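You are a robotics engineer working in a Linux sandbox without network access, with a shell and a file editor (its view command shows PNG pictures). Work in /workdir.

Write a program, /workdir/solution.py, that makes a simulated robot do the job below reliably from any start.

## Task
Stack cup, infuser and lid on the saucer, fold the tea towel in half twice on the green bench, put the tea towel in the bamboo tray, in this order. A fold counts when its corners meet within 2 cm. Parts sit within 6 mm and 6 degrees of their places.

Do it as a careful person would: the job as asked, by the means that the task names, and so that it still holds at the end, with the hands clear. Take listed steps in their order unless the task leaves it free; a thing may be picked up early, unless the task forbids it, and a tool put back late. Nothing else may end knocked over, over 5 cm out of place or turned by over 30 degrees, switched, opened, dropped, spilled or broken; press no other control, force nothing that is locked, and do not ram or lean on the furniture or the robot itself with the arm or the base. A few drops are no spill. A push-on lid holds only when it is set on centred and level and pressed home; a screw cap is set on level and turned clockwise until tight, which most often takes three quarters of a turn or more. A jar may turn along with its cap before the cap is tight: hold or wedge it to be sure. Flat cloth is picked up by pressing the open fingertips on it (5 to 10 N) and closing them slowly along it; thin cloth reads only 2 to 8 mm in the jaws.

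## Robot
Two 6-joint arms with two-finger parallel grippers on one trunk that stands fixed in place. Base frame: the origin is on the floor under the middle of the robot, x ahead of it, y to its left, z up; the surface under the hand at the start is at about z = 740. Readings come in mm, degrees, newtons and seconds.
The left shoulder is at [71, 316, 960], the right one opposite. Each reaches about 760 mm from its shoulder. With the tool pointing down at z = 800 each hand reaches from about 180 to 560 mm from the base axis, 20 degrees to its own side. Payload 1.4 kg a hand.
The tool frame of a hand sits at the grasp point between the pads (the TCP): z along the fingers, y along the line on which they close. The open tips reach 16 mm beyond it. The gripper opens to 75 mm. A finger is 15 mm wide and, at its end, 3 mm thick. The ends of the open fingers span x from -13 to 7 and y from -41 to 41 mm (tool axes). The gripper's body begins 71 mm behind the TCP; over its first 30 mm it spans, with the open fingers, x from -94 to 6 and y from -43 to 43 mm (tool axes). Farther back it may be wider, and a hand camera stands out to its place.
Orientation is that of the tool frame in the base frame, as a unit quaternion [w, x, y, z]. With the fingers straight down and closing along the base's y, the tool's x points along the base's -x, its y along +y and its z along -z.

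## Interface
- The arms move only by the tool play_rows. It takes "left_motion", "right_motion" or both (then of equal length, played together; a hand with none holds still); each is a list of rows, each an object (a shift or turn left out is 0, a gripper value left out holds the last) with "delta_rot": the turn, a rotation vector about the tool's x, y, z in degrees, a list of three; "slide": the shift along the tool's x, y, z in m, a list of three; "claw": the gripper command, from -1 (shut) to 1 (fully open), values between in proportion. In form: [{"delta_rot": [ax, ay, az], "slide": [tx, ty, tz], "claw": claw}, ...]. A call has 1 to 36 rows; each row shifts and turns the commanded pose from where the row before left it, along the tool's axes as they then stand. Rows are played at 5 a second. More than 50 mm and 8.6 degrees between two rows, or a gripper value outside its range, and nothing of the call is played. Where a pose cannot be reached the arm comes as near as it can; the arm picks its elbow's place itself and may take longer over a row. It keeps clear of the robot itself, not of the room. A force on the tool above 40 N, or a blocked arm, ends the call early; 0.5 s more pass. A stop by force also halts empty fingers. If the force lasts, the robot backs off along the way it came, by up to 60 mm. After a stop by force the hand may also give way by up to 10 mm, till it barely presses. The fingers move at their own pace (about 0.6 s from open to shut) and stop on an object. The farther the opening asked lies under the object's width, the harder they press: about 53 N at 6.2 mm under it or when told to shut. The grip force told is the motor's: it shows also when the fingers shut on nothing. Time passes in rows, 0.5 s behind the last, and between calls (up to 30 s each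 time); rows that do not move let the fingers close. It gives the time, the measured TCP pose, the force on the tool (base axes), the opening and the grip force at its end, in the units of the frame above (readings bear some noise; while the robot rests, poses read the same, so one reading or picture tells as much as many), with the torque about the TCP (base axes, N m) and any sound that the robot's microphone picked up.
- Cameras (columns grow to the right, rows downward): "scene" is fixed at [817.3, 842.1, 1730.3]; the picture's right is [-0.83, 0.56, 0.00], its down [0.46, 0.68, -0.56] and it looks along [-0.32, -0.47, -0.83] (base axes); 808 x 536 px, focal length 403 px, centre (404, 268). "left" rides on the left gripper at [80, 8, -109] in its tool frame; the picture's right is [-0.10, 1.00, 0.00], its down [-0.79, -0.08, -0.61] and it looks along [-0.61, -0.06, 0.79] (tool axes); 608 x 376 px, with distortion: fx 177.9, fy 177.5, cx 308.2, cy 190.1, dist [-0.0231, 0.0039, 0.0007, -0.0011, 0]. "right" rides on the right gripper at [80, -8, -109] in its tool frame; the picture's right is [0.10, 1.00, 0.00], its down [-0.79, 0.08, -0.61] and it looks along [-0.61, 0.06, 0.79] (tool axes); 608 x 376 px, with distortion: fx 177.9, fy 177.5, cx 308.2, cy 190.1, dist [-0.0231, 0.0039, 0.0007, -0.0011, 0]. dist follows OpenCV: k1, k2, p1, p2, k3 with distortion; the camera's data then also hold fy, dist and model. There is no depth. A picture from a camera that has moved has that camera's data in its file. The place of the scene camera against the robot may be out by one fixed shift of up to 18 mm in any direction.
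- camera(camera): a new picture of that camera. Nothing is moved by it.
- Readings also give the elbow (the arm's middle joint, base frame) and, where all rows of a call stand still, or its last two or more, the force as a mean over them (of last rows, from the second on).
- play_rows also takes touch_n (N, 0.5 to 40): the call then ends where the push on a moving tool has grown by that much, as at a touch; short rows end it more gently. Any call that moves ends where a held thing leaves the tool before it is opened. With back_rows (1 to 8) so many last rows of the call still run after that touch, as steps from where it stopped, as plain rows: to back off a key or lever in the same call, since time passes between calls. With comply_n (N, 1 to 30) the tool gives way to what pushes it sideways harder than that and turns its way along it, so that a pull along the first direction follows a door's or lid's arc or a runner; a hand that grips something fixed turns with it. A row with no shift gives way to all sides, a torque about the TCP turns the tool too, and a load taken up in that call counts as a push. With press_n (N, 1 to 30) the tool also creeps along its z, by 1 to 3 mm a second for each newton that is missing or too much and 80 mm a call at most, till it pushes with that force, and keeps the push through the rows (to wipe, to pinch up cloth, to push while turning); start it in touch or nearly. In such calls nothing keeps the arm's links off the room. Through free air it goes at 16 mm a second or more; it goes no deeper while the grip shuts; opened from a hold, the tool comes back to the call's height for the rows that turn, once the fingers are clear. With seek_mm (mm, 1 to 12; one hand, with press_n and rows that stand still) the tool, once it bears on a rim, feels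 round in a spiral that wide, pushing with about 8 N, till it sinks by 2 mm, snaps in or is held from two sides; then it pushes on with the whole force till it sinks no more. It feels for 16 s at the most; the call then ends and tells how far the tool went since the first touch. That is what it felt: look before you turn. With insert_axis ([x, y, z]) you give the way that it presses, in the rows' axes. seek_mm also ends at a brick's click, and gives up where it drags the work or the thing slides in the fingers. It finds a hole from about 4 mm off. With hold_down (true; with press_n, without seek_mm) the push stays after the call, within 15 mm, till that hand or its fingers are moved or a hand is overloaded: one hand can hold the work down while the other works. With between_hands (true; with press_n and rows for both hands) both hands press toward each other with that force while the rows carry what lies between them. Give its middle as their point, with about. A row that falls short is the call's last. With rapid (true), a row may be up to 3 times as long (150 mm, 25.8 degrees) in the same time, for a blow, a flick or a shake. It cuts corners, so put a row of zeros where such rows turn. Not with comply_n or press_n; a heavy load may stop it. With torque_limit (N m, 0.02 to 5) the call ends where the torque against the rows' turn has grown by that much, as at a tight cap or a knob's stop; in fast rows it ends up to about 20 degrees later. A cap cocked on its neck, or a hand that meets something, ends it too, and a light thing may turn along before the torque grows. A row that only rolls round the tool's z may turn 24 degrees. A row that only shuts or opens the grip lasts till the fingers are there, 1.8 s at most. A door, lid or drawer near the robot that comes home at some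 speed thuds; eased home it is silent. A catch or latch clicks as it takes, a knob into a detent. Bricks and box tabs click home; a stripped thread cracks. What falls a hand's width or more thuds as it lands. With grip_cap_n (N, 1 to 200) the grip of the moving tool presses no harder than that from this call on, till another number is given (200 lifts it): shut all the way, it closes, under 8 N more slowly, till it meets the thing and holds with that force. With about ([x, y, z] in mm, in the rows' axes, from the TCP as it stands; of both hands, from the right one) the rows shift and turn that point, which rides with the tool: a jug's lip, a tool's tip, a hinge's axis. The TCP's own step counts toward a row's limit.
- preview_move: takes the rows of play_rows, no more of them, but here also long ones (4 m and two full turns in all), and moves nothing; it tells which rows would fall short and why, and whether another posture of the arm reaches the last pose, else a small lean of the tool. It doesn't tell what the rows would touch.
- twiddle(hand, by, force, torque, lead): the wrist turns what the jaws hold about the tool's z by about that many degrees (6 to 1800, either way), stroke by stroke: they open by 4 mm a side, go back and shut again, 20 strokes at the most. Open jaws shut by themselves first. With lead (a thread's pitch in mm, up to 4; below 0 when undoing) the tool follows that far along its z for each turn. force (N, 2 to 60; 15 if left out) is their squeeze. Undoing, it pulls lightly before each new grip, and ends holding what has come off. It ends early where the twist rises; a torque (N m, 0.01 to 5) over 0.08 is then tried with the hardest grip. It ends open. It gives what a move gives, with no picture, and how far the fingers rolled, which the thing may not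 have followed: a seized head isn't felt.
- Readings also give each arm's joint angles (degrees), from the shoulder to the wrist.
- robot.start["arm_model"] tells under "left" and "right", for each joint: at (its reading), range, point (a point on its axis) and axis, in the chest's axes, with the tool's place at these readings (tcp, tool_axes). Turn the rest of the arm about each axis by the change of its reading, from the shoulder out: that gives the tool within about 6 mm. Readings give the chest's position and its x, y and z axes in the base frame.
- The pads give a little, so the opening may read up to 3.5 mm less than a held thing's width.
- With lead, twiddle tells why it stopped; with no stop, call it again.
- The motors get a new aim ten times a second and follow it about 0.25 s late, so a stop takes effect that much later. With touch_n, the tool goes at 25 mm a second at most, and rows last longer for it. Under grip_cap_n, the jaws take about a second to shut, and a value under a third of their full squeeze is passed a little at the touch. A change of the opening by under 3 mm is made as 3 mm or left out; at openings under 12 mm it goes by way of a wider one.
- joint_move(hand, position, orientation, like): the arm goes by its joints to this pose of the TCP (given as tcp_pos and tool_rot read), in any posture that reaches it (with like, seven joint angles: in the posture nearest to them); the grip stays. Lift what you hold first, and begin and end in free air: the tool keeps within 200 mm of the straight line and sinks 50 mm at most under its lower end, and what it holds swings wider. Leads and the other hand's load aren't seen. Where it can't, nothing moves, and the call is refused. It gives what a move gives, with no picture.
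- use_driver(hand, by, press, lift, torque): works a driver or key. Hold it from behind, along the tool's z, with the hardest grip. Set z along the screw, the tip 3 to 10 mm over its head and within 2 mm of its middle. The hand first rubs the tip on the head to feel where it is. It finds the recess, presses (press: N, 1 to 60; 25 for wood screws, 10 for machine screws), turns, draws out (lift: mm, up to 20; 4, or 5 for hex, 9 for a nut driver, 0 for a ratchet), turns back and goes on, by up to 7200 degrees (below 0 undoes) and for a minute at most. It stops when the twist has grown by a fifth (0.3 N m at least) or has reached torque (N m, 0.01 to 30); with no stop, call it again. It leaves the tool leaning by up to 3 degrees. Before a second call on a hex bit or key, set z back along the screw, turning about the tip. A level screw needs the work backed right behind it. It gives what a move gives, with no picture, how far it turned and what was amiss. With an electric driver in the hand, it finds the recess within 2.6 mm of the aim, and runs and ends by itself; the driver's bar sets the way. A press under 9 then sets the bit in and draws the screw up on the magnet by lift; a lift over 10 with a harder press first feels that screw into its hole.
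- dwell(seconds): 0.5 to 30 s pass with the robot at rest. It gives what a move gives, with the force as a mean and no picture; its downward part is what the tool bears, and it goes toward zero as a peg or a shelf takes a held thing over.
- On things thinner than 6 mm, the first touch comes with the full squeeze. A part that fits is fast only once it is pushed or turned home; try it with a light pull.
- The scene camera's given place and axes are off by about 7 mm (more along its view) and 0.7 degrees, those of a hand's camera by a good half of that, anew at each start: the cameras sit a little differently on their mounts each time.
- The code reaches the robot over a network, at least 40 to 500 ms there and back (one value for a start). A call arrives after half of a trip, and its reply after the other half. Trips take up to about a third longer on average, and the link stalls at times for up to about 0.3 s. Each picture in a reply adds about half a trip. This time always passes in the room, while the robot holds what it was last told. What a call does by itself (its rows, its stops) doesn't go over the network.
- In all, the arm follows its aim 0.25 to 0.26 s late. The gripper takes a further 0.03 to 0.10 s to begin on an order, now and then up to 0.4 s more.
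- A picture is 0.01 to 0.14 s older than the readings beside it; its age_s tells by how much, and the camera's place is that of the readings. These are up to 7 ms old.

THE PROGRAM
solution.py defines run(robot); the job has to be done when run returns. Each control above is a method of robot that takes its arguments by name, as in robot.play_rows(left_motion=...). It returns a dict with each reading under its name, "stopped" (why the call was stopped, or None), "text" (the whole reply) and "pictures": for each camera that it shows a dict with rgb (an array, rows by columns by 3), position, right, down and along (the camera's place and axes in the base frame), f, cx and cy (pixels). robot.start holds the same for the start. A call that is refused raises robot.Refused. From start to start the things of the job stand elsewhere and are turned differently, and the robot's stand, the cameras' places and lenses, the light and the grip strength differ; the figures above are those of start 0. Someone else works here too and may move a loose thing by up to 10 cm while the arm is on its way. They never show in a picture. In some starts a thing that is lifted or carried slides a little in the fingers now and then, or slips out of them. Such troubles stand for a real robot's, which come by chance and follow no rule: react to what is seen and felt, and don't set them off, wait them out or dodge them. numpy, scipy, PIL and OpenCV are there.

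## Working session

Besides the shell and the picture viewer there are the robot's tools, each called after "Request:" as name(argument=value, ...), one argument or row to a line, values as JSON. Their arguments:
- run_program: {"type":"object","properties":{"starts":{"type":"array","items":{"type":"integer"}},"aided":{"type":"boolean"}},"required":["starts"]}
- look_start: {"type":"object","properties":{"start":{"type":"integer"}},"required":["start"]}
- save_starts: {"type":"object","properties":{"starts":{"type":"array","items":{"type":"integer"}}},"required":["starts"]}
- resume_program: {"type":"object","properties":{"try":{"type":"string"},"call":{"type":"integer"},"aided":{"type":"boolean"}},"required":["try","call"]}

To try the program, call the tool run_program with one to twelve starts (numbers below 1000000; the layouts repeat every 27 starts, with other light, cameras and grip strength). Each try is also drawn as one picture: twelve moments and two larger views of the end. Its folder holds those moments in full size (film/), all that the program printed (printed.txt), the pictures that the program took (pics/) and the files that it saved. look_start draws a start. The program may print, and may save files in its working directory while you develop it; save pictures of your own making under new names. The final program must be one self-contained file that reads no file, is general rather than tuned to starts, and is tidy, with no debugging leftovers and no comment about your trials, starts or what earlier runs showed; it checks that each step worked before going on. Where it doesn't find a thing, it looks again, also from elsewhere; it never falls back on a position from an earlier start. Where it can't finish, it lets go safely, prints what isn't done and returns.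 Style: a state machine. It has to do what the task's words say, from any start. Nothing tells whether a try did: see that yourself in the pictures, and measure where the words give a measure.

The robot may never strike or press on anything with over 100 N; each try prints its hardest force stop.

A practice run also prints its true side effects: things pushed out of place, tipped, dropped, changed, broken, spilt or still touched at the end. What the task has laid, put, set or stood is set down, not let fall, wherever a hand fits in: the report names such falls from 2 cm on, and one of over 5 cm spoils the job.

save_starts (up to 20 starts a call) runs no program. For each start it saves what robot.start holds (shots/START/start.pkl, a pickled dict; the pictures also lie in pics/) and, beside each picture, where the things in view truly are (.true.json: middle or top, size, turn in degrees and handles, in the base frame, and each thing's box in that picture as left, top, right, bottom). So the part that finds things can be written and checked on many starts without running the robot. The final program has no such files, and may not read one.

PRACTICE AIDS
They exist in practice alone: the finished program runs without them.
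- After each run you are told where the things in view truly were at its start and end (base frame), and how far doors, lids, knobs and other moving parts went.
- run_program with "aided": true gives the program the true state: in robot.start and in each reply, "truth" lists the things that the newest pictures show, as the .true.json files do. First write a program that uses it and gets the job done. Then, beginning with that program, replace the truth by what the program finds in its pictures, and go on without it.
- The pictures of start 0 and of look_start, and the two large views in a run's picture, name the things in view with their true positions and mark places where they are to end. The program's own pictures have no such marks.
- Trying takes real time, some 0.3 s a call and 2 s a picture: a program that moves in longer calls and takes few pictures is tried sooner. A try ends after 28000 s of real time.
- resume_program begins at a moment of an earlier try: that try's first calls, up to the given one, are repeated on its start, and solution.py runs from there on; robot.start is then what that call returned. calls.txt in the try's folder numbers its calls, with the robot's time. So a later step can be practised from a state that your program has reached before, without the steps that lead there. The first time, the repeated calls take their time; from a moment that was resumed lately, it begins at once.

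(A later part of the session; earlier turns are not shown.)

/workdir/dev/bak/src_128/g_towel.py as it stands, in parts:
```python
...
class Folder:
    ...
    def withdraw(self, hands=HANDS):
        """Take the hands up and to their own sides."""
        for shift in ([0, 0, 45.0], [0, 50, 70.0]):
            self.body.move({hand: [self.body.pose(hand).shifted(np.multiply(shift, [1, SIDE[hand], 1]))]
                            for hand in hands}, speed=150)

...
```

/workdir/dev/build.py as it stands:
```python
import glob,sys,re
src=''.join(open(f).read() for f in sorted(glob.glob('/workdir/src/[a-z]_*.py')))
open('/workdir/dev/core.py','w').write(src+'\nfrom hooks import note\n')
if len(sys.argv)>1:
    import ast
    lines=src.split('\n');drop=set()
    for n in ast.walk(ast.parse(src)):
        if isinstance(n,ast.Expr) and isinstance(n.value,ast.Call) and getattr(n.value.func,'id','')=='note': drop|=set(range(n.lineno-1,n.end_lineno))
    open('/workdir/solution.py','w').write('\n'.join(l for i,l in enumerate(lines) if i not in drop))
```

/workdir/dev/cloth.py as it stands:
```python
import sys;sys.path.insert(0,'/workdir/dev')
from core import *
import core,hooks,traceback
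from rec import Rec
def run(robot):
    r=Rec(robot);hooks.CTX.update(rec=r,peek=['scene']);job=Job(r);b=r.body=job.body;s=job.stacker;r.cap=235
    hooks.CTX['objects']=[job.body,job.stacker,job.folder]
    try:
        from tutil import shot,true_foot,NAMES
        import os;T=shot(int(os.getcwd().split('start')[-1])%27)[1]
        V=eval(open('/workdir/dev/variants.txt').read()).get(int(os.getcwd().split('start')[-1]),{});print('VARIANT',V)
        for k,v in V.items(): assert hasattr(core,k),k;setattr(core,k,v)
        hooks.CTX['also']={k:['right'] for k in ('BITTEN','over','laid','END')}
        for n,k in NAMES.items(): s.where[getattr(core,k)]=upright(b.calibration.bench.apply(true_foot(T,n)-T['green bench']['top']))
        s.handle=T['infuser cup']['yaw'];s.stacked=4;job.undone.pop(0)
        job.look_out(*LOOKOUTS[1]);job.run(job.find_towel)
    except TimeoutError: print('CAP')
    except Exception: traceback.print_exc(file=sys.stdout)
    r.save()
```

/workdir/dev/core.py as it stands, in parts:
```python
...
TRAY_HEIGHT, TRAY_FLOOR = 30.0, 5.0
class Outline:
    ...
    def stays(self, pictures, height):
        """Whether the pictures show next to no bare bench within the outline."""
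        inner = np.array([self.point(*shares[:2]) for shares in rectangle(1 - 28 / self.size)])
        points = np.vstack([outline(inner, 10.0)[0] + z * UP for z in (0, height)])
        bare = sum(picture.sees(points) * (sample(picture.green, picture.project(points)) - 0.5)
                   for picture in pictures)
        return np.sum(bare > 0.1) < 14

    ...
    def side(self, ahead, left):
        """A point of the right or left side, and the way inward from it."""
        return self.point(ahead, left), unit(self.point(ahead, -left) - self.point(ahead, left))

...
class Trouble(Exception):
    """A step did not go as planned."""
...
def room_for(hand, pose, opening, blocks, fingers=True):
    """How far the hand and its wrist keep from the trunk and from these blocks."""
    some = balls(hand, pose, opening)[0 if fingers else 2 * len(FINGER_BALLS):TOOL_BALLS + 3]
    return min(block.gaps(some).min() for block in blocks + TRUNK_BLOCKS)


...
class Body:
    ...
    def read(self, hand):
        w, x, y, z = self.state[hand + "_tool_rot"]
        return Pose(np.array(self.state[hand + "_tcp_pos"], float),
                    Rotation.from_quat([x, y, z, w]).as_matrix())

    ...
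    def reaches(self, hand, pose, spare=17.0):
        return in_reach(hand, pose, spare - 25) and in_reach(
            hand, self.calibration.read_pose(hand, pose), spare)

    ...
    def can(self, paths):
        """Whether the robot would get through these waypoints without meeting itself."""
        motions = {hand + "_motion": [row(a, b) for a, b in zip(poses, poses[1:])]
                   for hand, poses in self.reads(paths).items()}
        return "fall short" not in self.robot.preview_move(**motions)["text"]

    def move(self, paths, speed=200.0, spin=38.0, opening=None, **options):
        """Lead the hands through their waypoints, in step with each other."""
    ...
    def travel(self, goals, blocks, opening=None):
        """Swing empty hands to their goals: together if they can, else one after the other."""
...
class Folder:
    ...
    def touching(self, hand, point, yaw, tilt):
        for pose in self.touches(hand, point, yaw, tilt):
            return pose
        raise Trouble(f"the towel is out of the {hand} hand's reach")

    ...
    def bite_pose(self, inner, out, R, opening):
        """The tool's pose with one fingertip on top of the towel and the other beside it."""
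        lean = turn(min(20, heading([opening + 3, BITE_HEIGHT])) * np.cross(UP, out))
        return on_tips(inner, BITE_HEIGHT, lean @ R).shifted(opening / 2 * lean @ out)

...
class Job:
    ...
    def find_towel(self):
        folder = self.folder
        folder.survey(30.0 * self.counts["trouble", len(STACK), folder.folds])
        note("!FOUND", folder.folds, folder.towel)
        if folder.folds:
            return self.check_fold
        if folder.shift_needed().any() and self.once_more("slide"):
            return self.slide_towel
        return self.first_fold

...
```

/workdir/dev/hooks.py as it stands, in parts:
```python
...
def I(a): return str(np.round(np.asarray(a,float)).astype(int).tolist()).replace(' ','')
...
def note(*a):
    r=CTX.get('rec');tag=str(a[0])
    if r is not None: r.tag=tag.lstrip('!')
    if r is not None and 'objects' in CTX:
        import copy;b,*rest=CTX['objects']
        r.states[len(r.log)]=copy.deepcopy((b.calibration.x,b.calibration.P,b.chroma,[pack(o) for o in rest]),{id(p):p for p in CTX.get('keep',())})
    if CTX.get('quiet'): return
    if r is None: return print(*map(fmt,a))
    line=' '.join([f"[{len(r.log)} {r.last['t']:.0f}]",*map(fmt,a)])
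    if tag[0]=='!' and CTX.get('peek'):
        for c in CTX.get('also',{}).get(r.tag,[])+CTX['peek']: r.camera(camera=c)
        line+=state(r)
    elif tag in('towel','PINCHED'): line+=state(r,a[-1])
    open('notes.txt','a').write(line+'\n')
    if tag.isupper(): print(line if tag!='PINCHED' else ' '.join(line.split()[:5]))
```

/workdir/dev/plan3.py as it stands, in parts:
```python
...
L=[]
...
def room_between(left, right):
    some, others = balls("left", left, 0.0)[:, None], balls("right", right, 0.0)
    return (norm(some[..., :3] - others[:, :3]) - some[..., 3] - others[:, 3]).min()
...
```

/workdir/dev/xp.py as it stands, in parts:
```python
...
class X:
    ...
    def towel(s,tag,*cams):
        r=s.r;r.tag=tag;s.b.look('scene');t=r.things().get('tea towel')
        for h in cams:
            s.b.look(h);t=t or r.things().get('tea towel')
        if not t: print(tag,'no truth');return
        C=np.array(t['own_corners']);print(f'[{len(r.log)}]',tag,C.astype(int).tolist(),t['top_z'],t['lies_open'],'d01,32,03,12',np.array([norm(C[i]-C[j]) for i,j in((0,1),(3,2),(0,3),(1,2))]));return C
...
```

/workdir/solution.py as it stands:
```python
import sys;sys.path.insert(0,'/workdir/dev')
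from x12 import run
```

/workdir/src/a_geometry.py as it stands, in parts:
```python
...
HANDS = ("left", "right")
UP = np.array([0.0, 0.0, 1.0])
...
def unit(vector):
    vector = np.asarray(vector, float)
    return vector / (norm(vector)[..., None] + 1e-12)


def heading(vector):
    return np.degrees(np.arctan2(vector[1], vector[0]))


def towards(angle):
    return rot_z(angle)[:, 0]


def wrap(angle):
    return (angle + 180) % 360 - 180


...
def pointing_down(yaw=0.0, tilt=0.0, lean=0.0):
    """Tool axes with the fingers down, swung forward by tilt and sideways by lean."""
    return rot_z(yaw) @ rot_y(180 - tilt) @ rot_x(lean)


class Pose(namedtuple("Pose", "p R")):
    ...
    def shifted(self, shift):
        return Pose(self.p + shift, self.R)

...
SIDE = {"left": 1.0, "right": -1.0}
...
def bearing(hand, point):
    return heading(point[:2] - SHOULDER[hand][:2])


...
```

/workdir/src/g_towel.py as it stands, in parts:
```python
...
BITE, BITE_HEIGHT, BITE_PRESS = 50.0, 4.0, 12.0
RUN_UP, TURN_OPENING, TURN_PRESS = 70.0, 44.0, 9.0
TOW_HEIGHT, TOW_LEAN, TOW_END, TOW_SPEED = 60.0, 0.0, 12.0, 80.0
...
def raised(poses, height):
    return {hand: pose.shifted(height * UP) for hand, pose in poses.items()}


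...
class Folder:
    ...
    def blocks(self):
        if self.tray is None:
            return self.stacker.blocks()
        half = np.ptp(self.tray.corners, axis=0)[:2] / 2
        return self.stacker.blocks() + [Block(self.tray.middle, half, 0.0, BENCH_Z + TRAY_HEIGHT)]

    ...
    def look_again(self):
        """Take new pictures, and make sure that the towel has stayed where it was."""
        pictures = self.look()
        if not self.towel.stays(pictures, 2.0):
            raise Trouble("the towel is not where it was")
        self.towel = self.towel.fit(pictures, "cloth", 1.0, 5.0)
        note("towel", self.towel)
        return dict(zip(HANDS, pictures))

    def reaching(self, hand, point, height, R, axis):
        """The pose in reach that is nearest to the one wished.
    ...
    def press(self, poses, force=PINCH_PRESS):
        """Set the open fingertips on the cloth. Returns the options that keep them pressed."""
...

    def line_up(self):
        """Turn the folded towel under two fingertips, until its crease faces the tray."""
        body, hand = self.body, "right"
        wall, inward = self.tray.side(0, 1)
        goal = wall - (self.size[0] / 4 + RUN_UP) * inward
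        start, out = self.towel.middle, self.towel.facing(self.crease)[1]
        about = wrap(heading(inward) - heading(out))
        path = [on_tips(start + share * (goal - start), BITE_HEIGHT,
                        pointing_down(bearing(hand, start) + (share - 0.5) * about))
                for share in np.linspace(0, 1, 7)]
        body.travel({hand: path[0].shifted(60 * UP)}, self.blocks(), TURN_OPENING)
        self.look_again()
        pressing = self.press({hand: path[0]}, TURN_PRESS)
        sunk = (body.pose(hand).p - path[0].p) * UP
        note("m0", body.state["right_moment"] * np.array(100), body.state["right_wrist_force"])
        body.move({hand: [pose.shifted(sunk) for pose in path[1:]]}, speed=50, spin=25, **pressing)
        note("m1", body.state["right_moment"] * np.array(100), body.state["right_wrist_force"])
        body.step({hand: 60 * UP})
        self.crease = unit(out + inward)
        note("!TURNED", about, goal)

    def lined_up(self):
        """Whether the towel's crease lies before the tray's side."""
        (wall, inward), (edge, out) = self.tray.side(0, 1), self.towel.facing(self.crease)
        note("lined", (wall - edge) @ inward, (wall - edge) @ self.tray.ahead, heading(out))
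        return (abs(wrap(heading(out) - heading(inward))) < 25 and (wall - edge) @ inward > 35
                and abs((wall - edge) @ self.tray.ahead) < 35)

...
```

View /tmp/a.png

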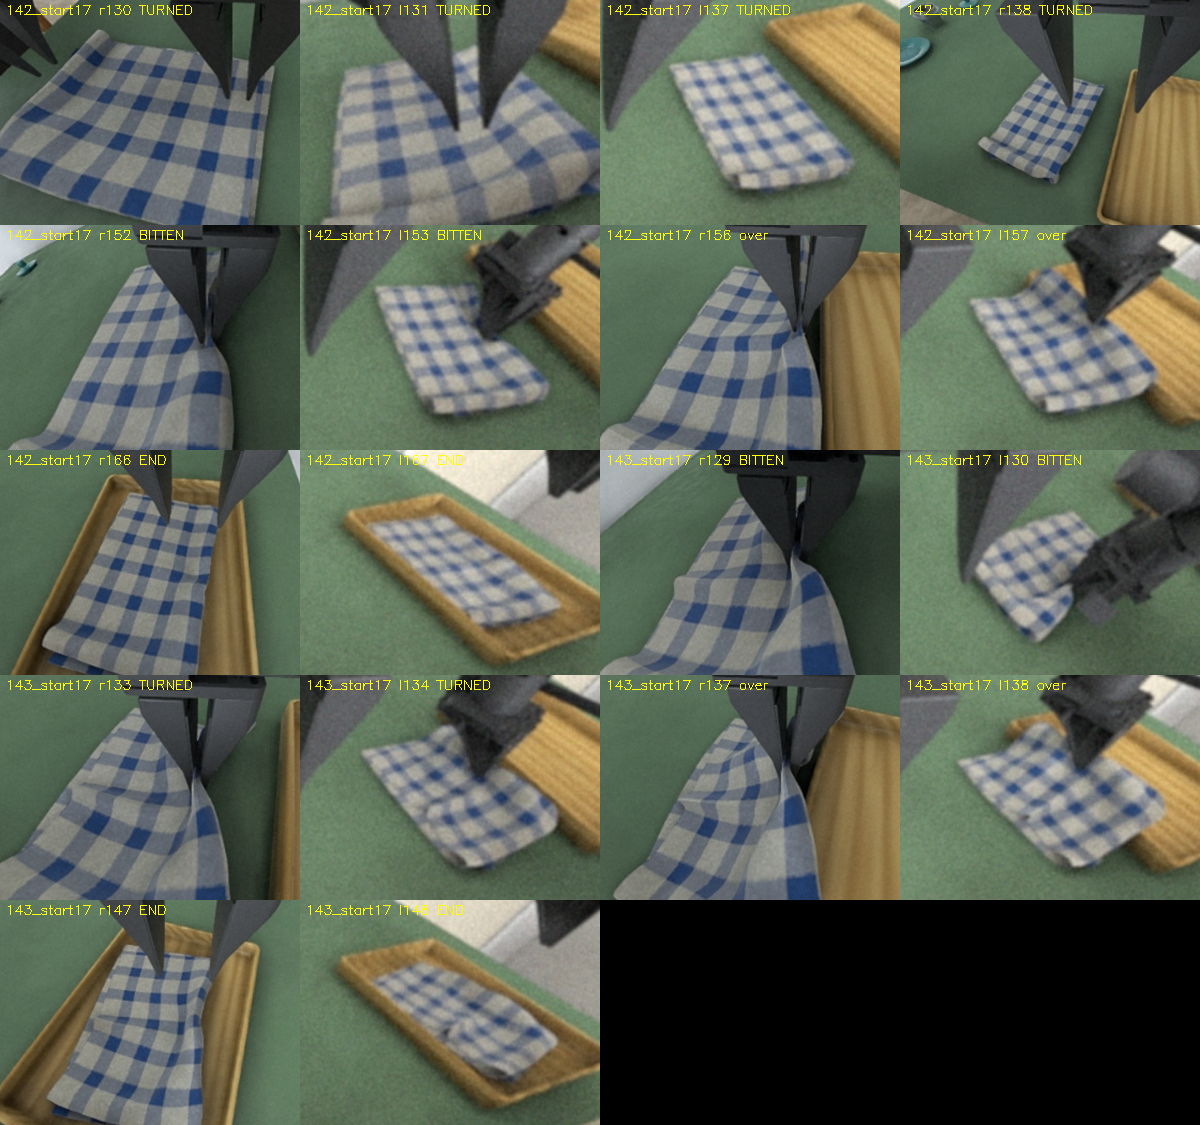

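```bash
cd /workdir; python3 - <<'E'
p='src/g_towel.py';s=open(p).read()
a=s.index("    def line_up(self):");b=s.index("    def lined_up(self):")
s=s[:a]+'''    def turning(self, goal, about, yaw, tilt):
        """The fingertips' ways as they turn the folded towel and bring its middle to a goal.

        None if they are out of reach, or too near to something."""
        start, out = self.towel.middle, heading(self.towel.facing(self.crease)[1])
        paths = {hand: [] for hand in HANDS}
        for share, hand in product(np.linspace(0, 1, 9), HANDS):
            facing = out + share * about
            point = start + share * (goal - start) + (TURN_SPAN + 2 * share) * towards(facing - 90 * SIDE[hand])
            R = pointing_down(facing + yaw, tilt) if hand == "left" else pointing_down(facing + 180)
            try:
                pose = self.reaching(hand, point, BITE_HEIGHT, R, towards(bearing(hand, point) + 90))
            except Trouble:
                return None
            if room_for(hand, pose, TURN_OPENING, self.stacker.blocks()) < 10:
                return None
            paths[hand].append(pose)
        return paths

    def plan_turning(self):
        """The first way of turning the crease toward the tray that the arms get through."""
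        wall, inward = self.tray.side(0, 1)
        about = wrap(heading(inward) - heading(self.towel.facing(self.crease)[1]))
        nearer = np.sign((self.towel.middle - wall) @ self.tray.ahead) * self.tray.ahead
        for off, back, yaw, tilt in TURN_WAYS:
            goal = wall - (self.size[0] / 4 + RUN_UP + back) * inward + off * nearer
            paths = self.turning(goal, about, yaw, tilt)
            if paths and self.body.can({hand: [path[0].shifted(50 * UP)] + path for hand, path in paths.items()}):
                note("turn", about, off, back, yaw, tilt, goal)
                return paths
        raise Trouble("the towel can't be turned where it lies")

    def line_up(self):
        """Turn the folded towel under the fingertips of both hands, until its crease faces the tray."""
        body, paths = self.body, self.plan_turning()
        starts = {hand: path[0] for hand, path in paths.items()}
        body.travel(raised(starts, 50), self.blocks(), TURN_OPENING)
        self.look_again()
        pressing = self.press(starts, TURN_PRESS)
        self.crease = unit(self.crease + self.tray.side(0, 1)[1])
        body.move({hand: [pose.shifted((body.pose(hand).p - path[0].p) * UP) for pose in path[1:]]
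                   for hand, path in paths.items()}, speed=50, spin=25, **pressing)
        body.withdraw()

'''+s[b:]
s=s.replace("RUN_UP, TURN_OPENING, TURN_PRESS = 70.0, 44.0, 9.0","""RUN_UP, TURN_SPAN, TURN_OPENING, TURN_PRESS = 80.0, 80.0, 12.0, 4.0
# How the folded towel may be turned, the best first: off the tray's middle, farther back from the
# tray, and with the left hand's yaw and tilt.
TURN_WAYS = sorted(product((0, 20, 40, 60), range(0, 241, 40), (70, 50, 90), (20, 5)),
                   key=lambda way: 3 * way[0] + 0.5 * way[1] + abs(way[2] - 70) - way[3])""")
s=s.replace('''        return (abs(wrap(heading(out) - heading(inward))) < 25 and (wall - edge) @ inward > 35
                and abs((wall - edge) @ self.tray.ahead) < 35)''','''        return abs(wrap(heading(out) - heading(inward))) < 25 and (wall - edge) @ inward > 25''')
s=s.replace('''            raise Trouble("the towel is not where it was")
''','''            raise Trouble("the towel is not where it was")
        if not self.tray.stays(pictures, TRAY_HEIGHT):
            raise Trouble("the tray is not where it was")
''')
open(p,'w').write(s)
E
python3 dev/build.py; cat dev/plan3.py | head -60; cat src/a_geometry.py | sed -n 1,72p
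```

```text
import sys,time;sys.path.insert(0,'/workdir/dev')
from tutil import *
import core
from hooks import I
L=[]
core.note=lambda *a:L.append(a)
def room_between(left, right):
    some, others = balls("left", left, 0.0)[:, None], balls("right", right, 0.0)
    return (norm(some[..., :3] - others[:, :3]) - some[..., 3] - others[:, 3]).min()
def tilt(p): return np.degrees(np.arccos(-p.R[2,2]))
def plan(s,body,real=False):
    d,T=shot(s);b=np.array(T['green bench']['top'],float);t0=time.time()
    keep=body.calibration;body.calibration=Calibration(b[:2]);st=Stacker(body);f=Folder(body,st)
    p=true_foot(T,'saucer')
    for part in STACK: st.where[part]=upright(at(p,part.seat))
    st.handle=90
    C=np.array(T['tea towel']['own_corners'],float);C[:,2]=740;f.towel=Outline(C);f.tray=Outline(rectangle([150,112.5])+b+[-150,-370,0]);f.size=np.array([314,456.])
    sh=f.shift_needed();f.towel=Outline(C+sh);o=f'{s} b{I(b[:2])} t{I(f.towel.middle[:2])} s{I(p[:2])}'
    can=body.can;n=[0]
    try:
      for k in (0,1):
        f.folds=k;L.clear();t=f.towel
        if k==0:
            share=1-70/314;P={h:f.touching(h,t.point(a*share,-35/456),t.yaw,tl) for h,a,tl in zip(HANDS,(-1,1),(25,32))}
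            H={h:f.reaching(h,tips(q)+[0,45*SIDE[h],0],85,q.R,towards(0)) for h,q in P.items()}
        else: P={"left":f.touching("left",t.point(0,1),t.yaw-90,22),"right":f.touching("right",t.point(0,-1),t.yaw+90,28)};H=raised(P,50)
        o+=f"\n   tilt {I([tilt(q) for q in P.values()])} yaw {I([heading(q.R[:,1])-90-t.yaw for q in P.values()])} room {min(room_for(h,P[h],48,f.blocks()) for h in HANDS):.0f}"
        if real:
            ap={h:swing(h,body.pose(h),H[h],6,6)+[P[h]] for h in HANDS}
            if not can(ap): o+=' PINCH-NO '+body.robot.preview_move(**{h+'_motion':[row(a,c) for a,c in zip(q,q[1:])] for h,q in body.reads(ap).items()})['text'][:150]
            def c2(paths): n[0]+=1;return can({h:ap[h]+paths[h] for h in HANDS})
            body.can=c2
        f.grasps=P;ways=f.second_ways() if k else f.first_ways()
        way,paths=f.plan_laying(ways);e=L[-1];w=[l[1:] for l in L if l[0]=='way']
        o+=f" n{n[0]} {w[-1] if w else ''} end{I(e[2][:2])} L{I(e[4][2::2])} R{I(e[5][2::2])} tilts {I([tilt(paths[h][-1]) for h in HANDS])} mut {min(room_between(a,c) for a,c in zip(*paths.values())):.0f}"
        if real and k==0:
            for _ in range(2):
                try: f.plan_laying(ways);o+=f" next n{n[0]} {[l[1:] for l in L if l[0]=='way'][-1]}"
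                except Trouble: o+=' no more'
        n[0]=0;body.can=can
        e=sum(tips(paths[h][-1]) for h in HANDS)/2
        f.towel=Outline(rectangle([158,114])@rot_z(heading(way)-90).T+at(e-75*way,0)) if k==0 else Outline(rectangle([78,113])+at(e+[70,0,0],0))
      f.folds=2;L.clear();out=f.diagonal;q=f.touching('right',f.towel.corners[1],heading(out)+90,0);R=q.R;inner=f.towel.corners[1]-60*out
      o+=f"\n   bite tilt {tilt(q):.0f} {[int(body.reaches('right',f.bite_pose(inner,out,R,w))) for w in (74,6)]} room {room_for('right',f.bite_pose(inner,out,R,64),64,f.blocks()):.0f}"
      way=rot_z(-90)@out;end=f.tray.middle+(norm(f.size)/4-50)*way
      A=[f.reaching('right',end-s_*way,h,rot_z(-90)@R,np.cross(UP,way)) for s_,h in TRAY_ARC];o+=f" tray {I([tilt(a) for a in A][::2])} room {min(room_for('right',a,10,[]) for a in A):.0f}"
    except Trouble as e: o+=f' TROUBLE {e}'
    body.can=can;body.calibration=keep;print(o,f'{time.time()-t0:.0f}s')
def run(robot):
    b=Body(robot);b.travel({h:Pose(np.array([330,-30+220.*SIDE[h],970]),pointing_down(-10*SIDE[h])) for h in HANDS},[],48)
    q=eval(open('/workdir/dev/queue.txt').read());import os;k=int(os.getcwd().split('start')[-1])%2
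    for s in list(q)[k::2]: plan(s,b,True)
if __name__=='__main__':
    body=Body.__new__(Body);body.calibration=None;body.can=lambda P:min(room_between(a,c) for a,c in zip(*P.values()))>-20
    for s in (map(int,sys.argv[1].split(',')) if len(sys.argv)>1 else range(27)): plan(s,body)
"""Stack a tea set on its saucer, fold a tea towel twice and lay it in the tray.

All lengths are in mm and all angles in degrees. The arms' readings are off by some degrees,
so every picture also refines a model of those errors against the edges of the bench, and all
planning is done in the corrected frame.
"""
from collections import Counter, namedtuple
from itertools import product

import cv2
import numpy as np
from scipy.ndimage import gaussian_filter1d, uniform_filter1d
from scipy.spatial.transform import Rotation

HANDS = ("left", "right")
UP = np.array([0.0, 0.0, 1.0])
BENCH_Z = 740.0
BENCH_HALF = np.array([350.0, 600.0])


# ---------------------------------------------------------------------------- geometry

def rot_x(angle):
    c, s = np.cos(np.radians(angle)), np.sin(np.radians(angle))
    return np.array([[1, 0, 0], [0, c, -s], [0, s, c]])


def rot_y(angle):
    c, s = np.cos(np.radians(angle)), np.sin(np.radians(angle))
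    return np.array([[c, 0, s], [0, 1, 0], [-s, 0, c]])


def rot_z(angle):
    c, s = np.cos(np.radians(angle)), np.sin(np.radians(angle))
    return np.array([[c, -s, 0], [s, c, 0], [0, 0, 1]])


def turn(vector):
    """Rotation matrix of a rotation vector."""
    return cv2.Rodrigues(np.radians(np.asarray(vector, float)))[0]


def turn_of(matrix):
    """Rotation vector of a rotation matrix."""
    return Rotation.from_matrix(matrix).as_rotvec(degrees=True)


def norm(vector):
    return np.linalg.norm(vector, axis=-1)


def unit(vector):
    vector = np.asarray(vector, float)
    return vector / (norm(vector)[..., None] + 1e-12)


def heading(vector):
    return np.degrees(np.arctan2(vector[1], vector[0]))


def towards(angle):
    return rot_z(angle)[:, 0]


def wrap(angle):
    return (angle + 180) % 360 - 180


def at(point, height):
    """The point that lies a given height over the bench at this place."""
    return np.array([point[0], point[1], BENCH_Z + height])
```

```bash
cd /workdir; python3 - <<'E'
p='dev/plan3.py';s=open(p).read()
a=s.index("      f.folds=2;L.clear()");b=s.index("    except Trouble as e: o+=f' TROUBLE")
s=s[:a]+'''      f.folds=2;L.clear();f.crease=towards(180);o=o.split('\\n')[0]+f" folded{I(f.towel.middle[:2])}"
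      P=f.plan_turning();e=L[-1];o+=f" turn {e[2:6]} {I(e[6][:2])} tilts L{I([tilt(a) for a in P['left']][::4])} R{I([tilt(a) for a in P['right']][::4])} mut {min(room_between(a,c) for a,c in zip(*P.values())):.0f}"
      out=towards(-90);edge=e[6]+80*out;q=f.touching('right',edge,heading(out)+90,0);R=q.R;inner=edge-50*out
      o+=f" bite tilt {tilt(q):.0f} {[int(body.reaches('right',f.bite_pose(inner,out,R,w))) for w in (66,6)]} room {room_for('right',f.bite_pose(inner,out,R,66),66,f.blocks()):.0f}"
      end=f.tray.middle+43*out
      A=f.reaching('right',end,12,R,np.cross(UP,out));o+=f" tray {tilt(A):.0f} room {room_for('right',A,10,[]):.0f}"
'''+s[b:]
open(p,'w').write(s)
E
python3 dev/plan3.py
```

```text
0 b[595,50] t[458,46] s[477,398] folded[409,-11] turn (0, 0, 70, 20) [445,-49] tilts L[20,20,20] R[0,4,12] mut -2 bite tilt 0 [1, 1] room 32 tray 0 room 173 0s
1 b[495,-50] t[458,-52] s[372,409] folded[409,-58] turn (20, 0, 50, 5) [365,-149] tilts L[5,5,9] R[0,0,0] mut -10 bite tilt 0 [1, 1] room 32 tray 0 room 76 1s
2 b[545,50] t[458,50] s[454,390] folded[409,-11] turn (0, 0, 50, 20) [395,-49] tilts L[20,20,20] R[0,0,4] mut 5 bite tilt 0 [1, 1] room 32 tray 0 room 123 0s
3 b[545,0] t[471,16] s[475,334] folded[409,-52] turn (0, 0, 50, 20) [395,-99] tilts L[20,20,20] R[0,0,0] mut 8 bite tilt 0 [1, 1] room 32 tray 0 room 123 0s
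4 b[545,-200] t[458,-172] s[438,134] folded[409,-157] turn (0, 0, 70, 5) [395,-299] tilts L[8,21,40] R[0,0,0] mut 14 bite tilt 0 [1, 1] room 32 tray 0 room 204 0s
5 b[595,50] t[457,50] s[473,415] folded[409,-11] turn (0, 0, 70, 20) [445,-49] tilts L[20,20,20] R[0,4,12] mut -2 bite tilt 0 [1, 1] room 32 tray 0 room 173 0s
6 b[545,-50] t[458,-55] s[333,410] folded[409,-58] turn (0, 0, 70, 5) [395,-149] tilts L[5,5,12] R[0,0,0] mut -12 bite tilt 0 [1, 1] room 32 tray 0 room 125 0s
7 b[545,50] t[452,55] s[441,368] folded[409,-11] turn (0, 0, 50, 20) [395,-49] tilts L[20,20,20] R[0,0,4] mut 5 bite tilt 0 [1, 1] room 32 tray 0 room 123 0s
8 b[545,-50] t[458,-56] s[486,256] folded[409,-58] turn (0, 0, 70, 5) [395,-149] tilts L[5,5,12] R[0,0,0] mut -12 bite tilt 0 [1, 1] room 32 tray 0 room 125 0s
9 b[495,0] t[458,18] s[403,325] folded[409,-58] turn (40, 0, 50, 20) [385,-99] tilts L[20,20,20] R[0,0,0] mut 13 bite tilt 0 [1, 1] room 32 tray 0 room 73 1s
10 b[595,0] t[443,15] s[479,338] folded[409,-58] turn (0, 0, 70, 20) [445,-99] tilts L[20,20,20] R[0,0,4] mut -17 bite tilt 0 [1, 1] room 32 tray 0 room 173 0s
11 b[495,-50] t[458,-20] s[363,295] folded[409,-58] turn (20, 0, 50, 5) [365,-149] tilts L[5,5,9] R[0,0,0] mut -10 bite tilt 0 [1, 1] room 32 tray 0 room 76 1s
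12 b[545,-100] t[458,-90] s[291,284] folded[409,-58] turn (0, 0, 70, 5) [395,-199] tilts L[5,5,20] R[0,0,0] mut -2 bite tilt 0 [1, 1] room 32 tray 0 room 140 0s
13 b[595,-50] t[441,-48] s[355,435] folded[409,-58] turn (0, 40, 70, 20) [445,-109] tilts L[20,20,20] R[0,0,4] mut -18 bite tilt 0 [1, 1] room 69 tray 0 room 174 0s
14 b[595,0] t[458,13] s[454,385] folded[409,-58] turn (0, 0, 70, 20) [445,-99] tilts L[20,20,20] R[0,0,4] mut -17 bite tilt 0 [1, 1] room 32 tray 0 room 173 0s
15 b[495,-50] t[458,-20] s[374,298] folded[409,-58] turn (20, 0, 50, 5) [365,-149] tilts L[5,5,9] R[0,0,0] mut -10 bite tilt 0 [1, 1] room 32 tray 0 room 76 1s
16 b[595,0] t[442,-9] s[516,313] folded[409,-58] turn (0, 0, 70, 20) [445,-99] tilts L[20,20,20] R[0,0,4] mut -17 bite tilt 0 [1, 1] room 32 tray 0 room 173 0s
17 b[545,0] t[458,-3] s[460,343] folded[409,-58] turn (0, 0, 50, 20) [395,-99] tilts L[20,20,20] R[0,0,0] mut 8 bite tilt 0 [1, 1] room 32 tray 0 room 123 0s
18 b[545,-100] t[458,-94] s[483,215] folded[409,-80] turn (0, 0, 70, 5) [395,-199] tilts L[5,5,20] R[0,0,0] mut -2 bite tilt 0 [1, 1] room 32 tray 0 room 140 0s
19 b[545,-50] t[458,-59] s[400,442] folded[409,-58] turn (0, 0, 70, 5) [395,-149] tilts L[5,5,12] R[0,0,0] mut -12 bite tilt 0 [1, 1] room 32 tray 0 room 125 0s
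20 b[495,-50] t[458,-46] s[359,265] folded[409,-58] turn (20, 0, 50, 5) [365,-149] tilts L[5,5,9] R[0,0,0] mut -10 bite tilt 0 [1, 1] room 32 tray 0 room 76 1s
21 b[595,-100] t[460,-95] s[493,241] folded[409,-58] turn (0, 0, 70, 20) [445,-199] tilts L[20,20,30] R[0,0,0] mut 8 bite tilt 0 [1, 1] room 32 tray 0 room 186 0s
22 b[545,0] t[460,31] s[382,490] folded[409,-58] turn (0, 0, 50, 20) [395,-99] tilts L[20,20,20] R[0,0,0] mut 8 bite tilt 0 [1, 1] room 32 tray 0 room 123 0s
23 b[645,-150] t[458,-129] s[557,174] folded[425,-150] turn (0, 0, 70, 20) [495,-249] tilts L[20,24,45] R[0,0,4] mut 3 bite tilt 0 [1, 1] room 32 tray 20 room 234 1s
24 b[595,-100] t[445,-90] s[469,238] folded[409,-58] turn (0, 0, 70, 20) [445,-199] tilts L[20,20,30] R[0,0,0] mut 8 bite tilt 0 [1, 1] room 32 tray 0 room 186 0s
25 b[545,-50] t[458,-35] s[457,272] folded[409,-58] turn (0, 0, 70, 5) [395,-149] tilts L[5,5,12] R[0,0,0] mut -12 bite tilt 0 [1, 1] room 32 tray 0 room 125 0s
26 b[495,-100] t[458,-90] s[366,341] folded[409,-58] turn (20, 40, 50, 5) [365,-159] tilts L[5,5,13] R[0,0,0] mut -10 bite tilt 0 [1, 1] room 69 tray 0 room 98 1s
```

```bash
cd /workdir; python3 - <<'E'
p='src/g_towel.py';s=open(p).read()
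s=s.replace("80.0, 80.0, 12.0, 4.0","80.0, 83.0, 12.0, 4.0").replace("(70, 50, 90), (20, 5))","(50, 70, 90), (20, 5))").replace("abs(way[2] - 70) - way[3]","way[2] - way[3]")
s=s.replace("if room_for(hand, pose, TURN_OPENING, self.stacker.blocks()) < 10:","if pose.R[2, 2] > -0.87 or room_for(hand, pose, TURN_OPENING, self.stacker.blocks()) < 10:")
s=s.replace('''        note("!FOUND"''','''        note("!FOUND"''')
open(p,'w').write(s)
E
python3 dev/build.py; python3 dev/plan3.py 0,1,4,6,9,10,12,13,21,23,26 | cut -d' ' -f1,2,5-; echo "{}" > dev/variants.txt
printf "import sys;sys.path.insert(0,'/workdir/dev')\nfrom cloth import run\n" > solution.py; sed -i "s/if tag.isupper(): print(line if tag!='PINCHED' else ' '.join(line.split()\[:5\]))/if tag.isupper() and not CTX.get('mute'): print(line if tag!='PINCHED' else ' '.join(line.split()[:5]))/" dev/hooks.py; sed -i "s/peek=\['scene'\]);job/peek=['scene'],mute=True);job/" dev/cloth.py; grep -n mute dev/*.py | cut -c1-120
```

```text
0 b[595,50] folded[409,-11] turn (0, 0, 50, 20) [445,-49] tilts L[20,20,20] R[0,4,12] mut -6 bite tilt 0 [1, 1] room 32 tray 0 room 173 0s
1 b[495,-50] folded[409,-58] turn (20, 0, 50, 5) [365,-149] tilts L[5,5,9] R[0,0,0] mut -7 bite tilt 0 [1, 1] room 32 tray 0 room 76 0s
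4 b[545,-200] folded[409,-157] turn (0, 80, 50, 20) [395,-219] tilts L[20,20,27] R[0,0,0] mut 29 bite tilt 0 [1, 1] room 107 tray 0 room 204 1s
6 b[545,-50] folded[409,-58] turn (0, 0, 50, 20) [395,-149] tilts L[20,20,20] R[0,0,0] mut 7 bite tilt 0 [1, 1] room 32 tray 0 room 125 0s
9 b[495,0] folded[409,-58] turn (20, 0, 50, 5) [365,-99] tilts L[5,5,5] R[0,0,0] mut -17 bite tilt 0 [1, 1] room 32 tray 0 room 73 1s
10 b[595,0] folded[409,-58] turn (0, 0, 50, 20) [445,-99] tilts L[20,20,20] R[0,0,8] mut -6 bite tilt 0 [1, 1] room 32 tray 0 room 173 0s
12 b[545,-100] folded[409,-58] turn (0, 0, 50, 20) [395,-199] tilts L[20,20,24] R[0,0,0] mut 19 bite tilt 0 [1, 1] room 32 tray 0 room 140 0s
13 b[595,-50] folded[409,-58] turn (0, 40, 50, 20) [445,-109] tilts L[20,20,20] R[0,0,4] mut -11 bite tilt 0 [1, 1] room 69 tray 0 room 174 0s
21 b[595,-100] folded[409,-58] turn (0, 0, 50, 20) [445,-199] tilts L[20,20,28] R[0,0,0] mut -0 bite tilt 0 [1, 1] room 32 tray 0 room 186 0s
23 b[645,-150] folded[425,-150] turn (0, 80, 50, 20) [495,-169] tilts L[21,20,28] R[0,0,12] mut -11 bite tilt 0 [1, 1] room 107 tray 20 room 234 2s
26 b[495,-100] folded[409,-58] turn (20, 40, 50, 5) [365,-159] tilts L[5,5,13] R[0,0,0] mut -7 bite tilt 0 [1, 1] room 69 tray 0 room 98 1s
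dev/cloth.py:6:    r=Rec(robot);hooks.CTX.update(rec=r,peek=['scene'],mute=True);job=Job(r);b=r.body=job.body;s=job.stac
dev/hooks.py:50:    if tag.isupper() and not CTX.get('mute'): print(line if tag!='PINCHED' else ' '.join(line.split()[:5
```

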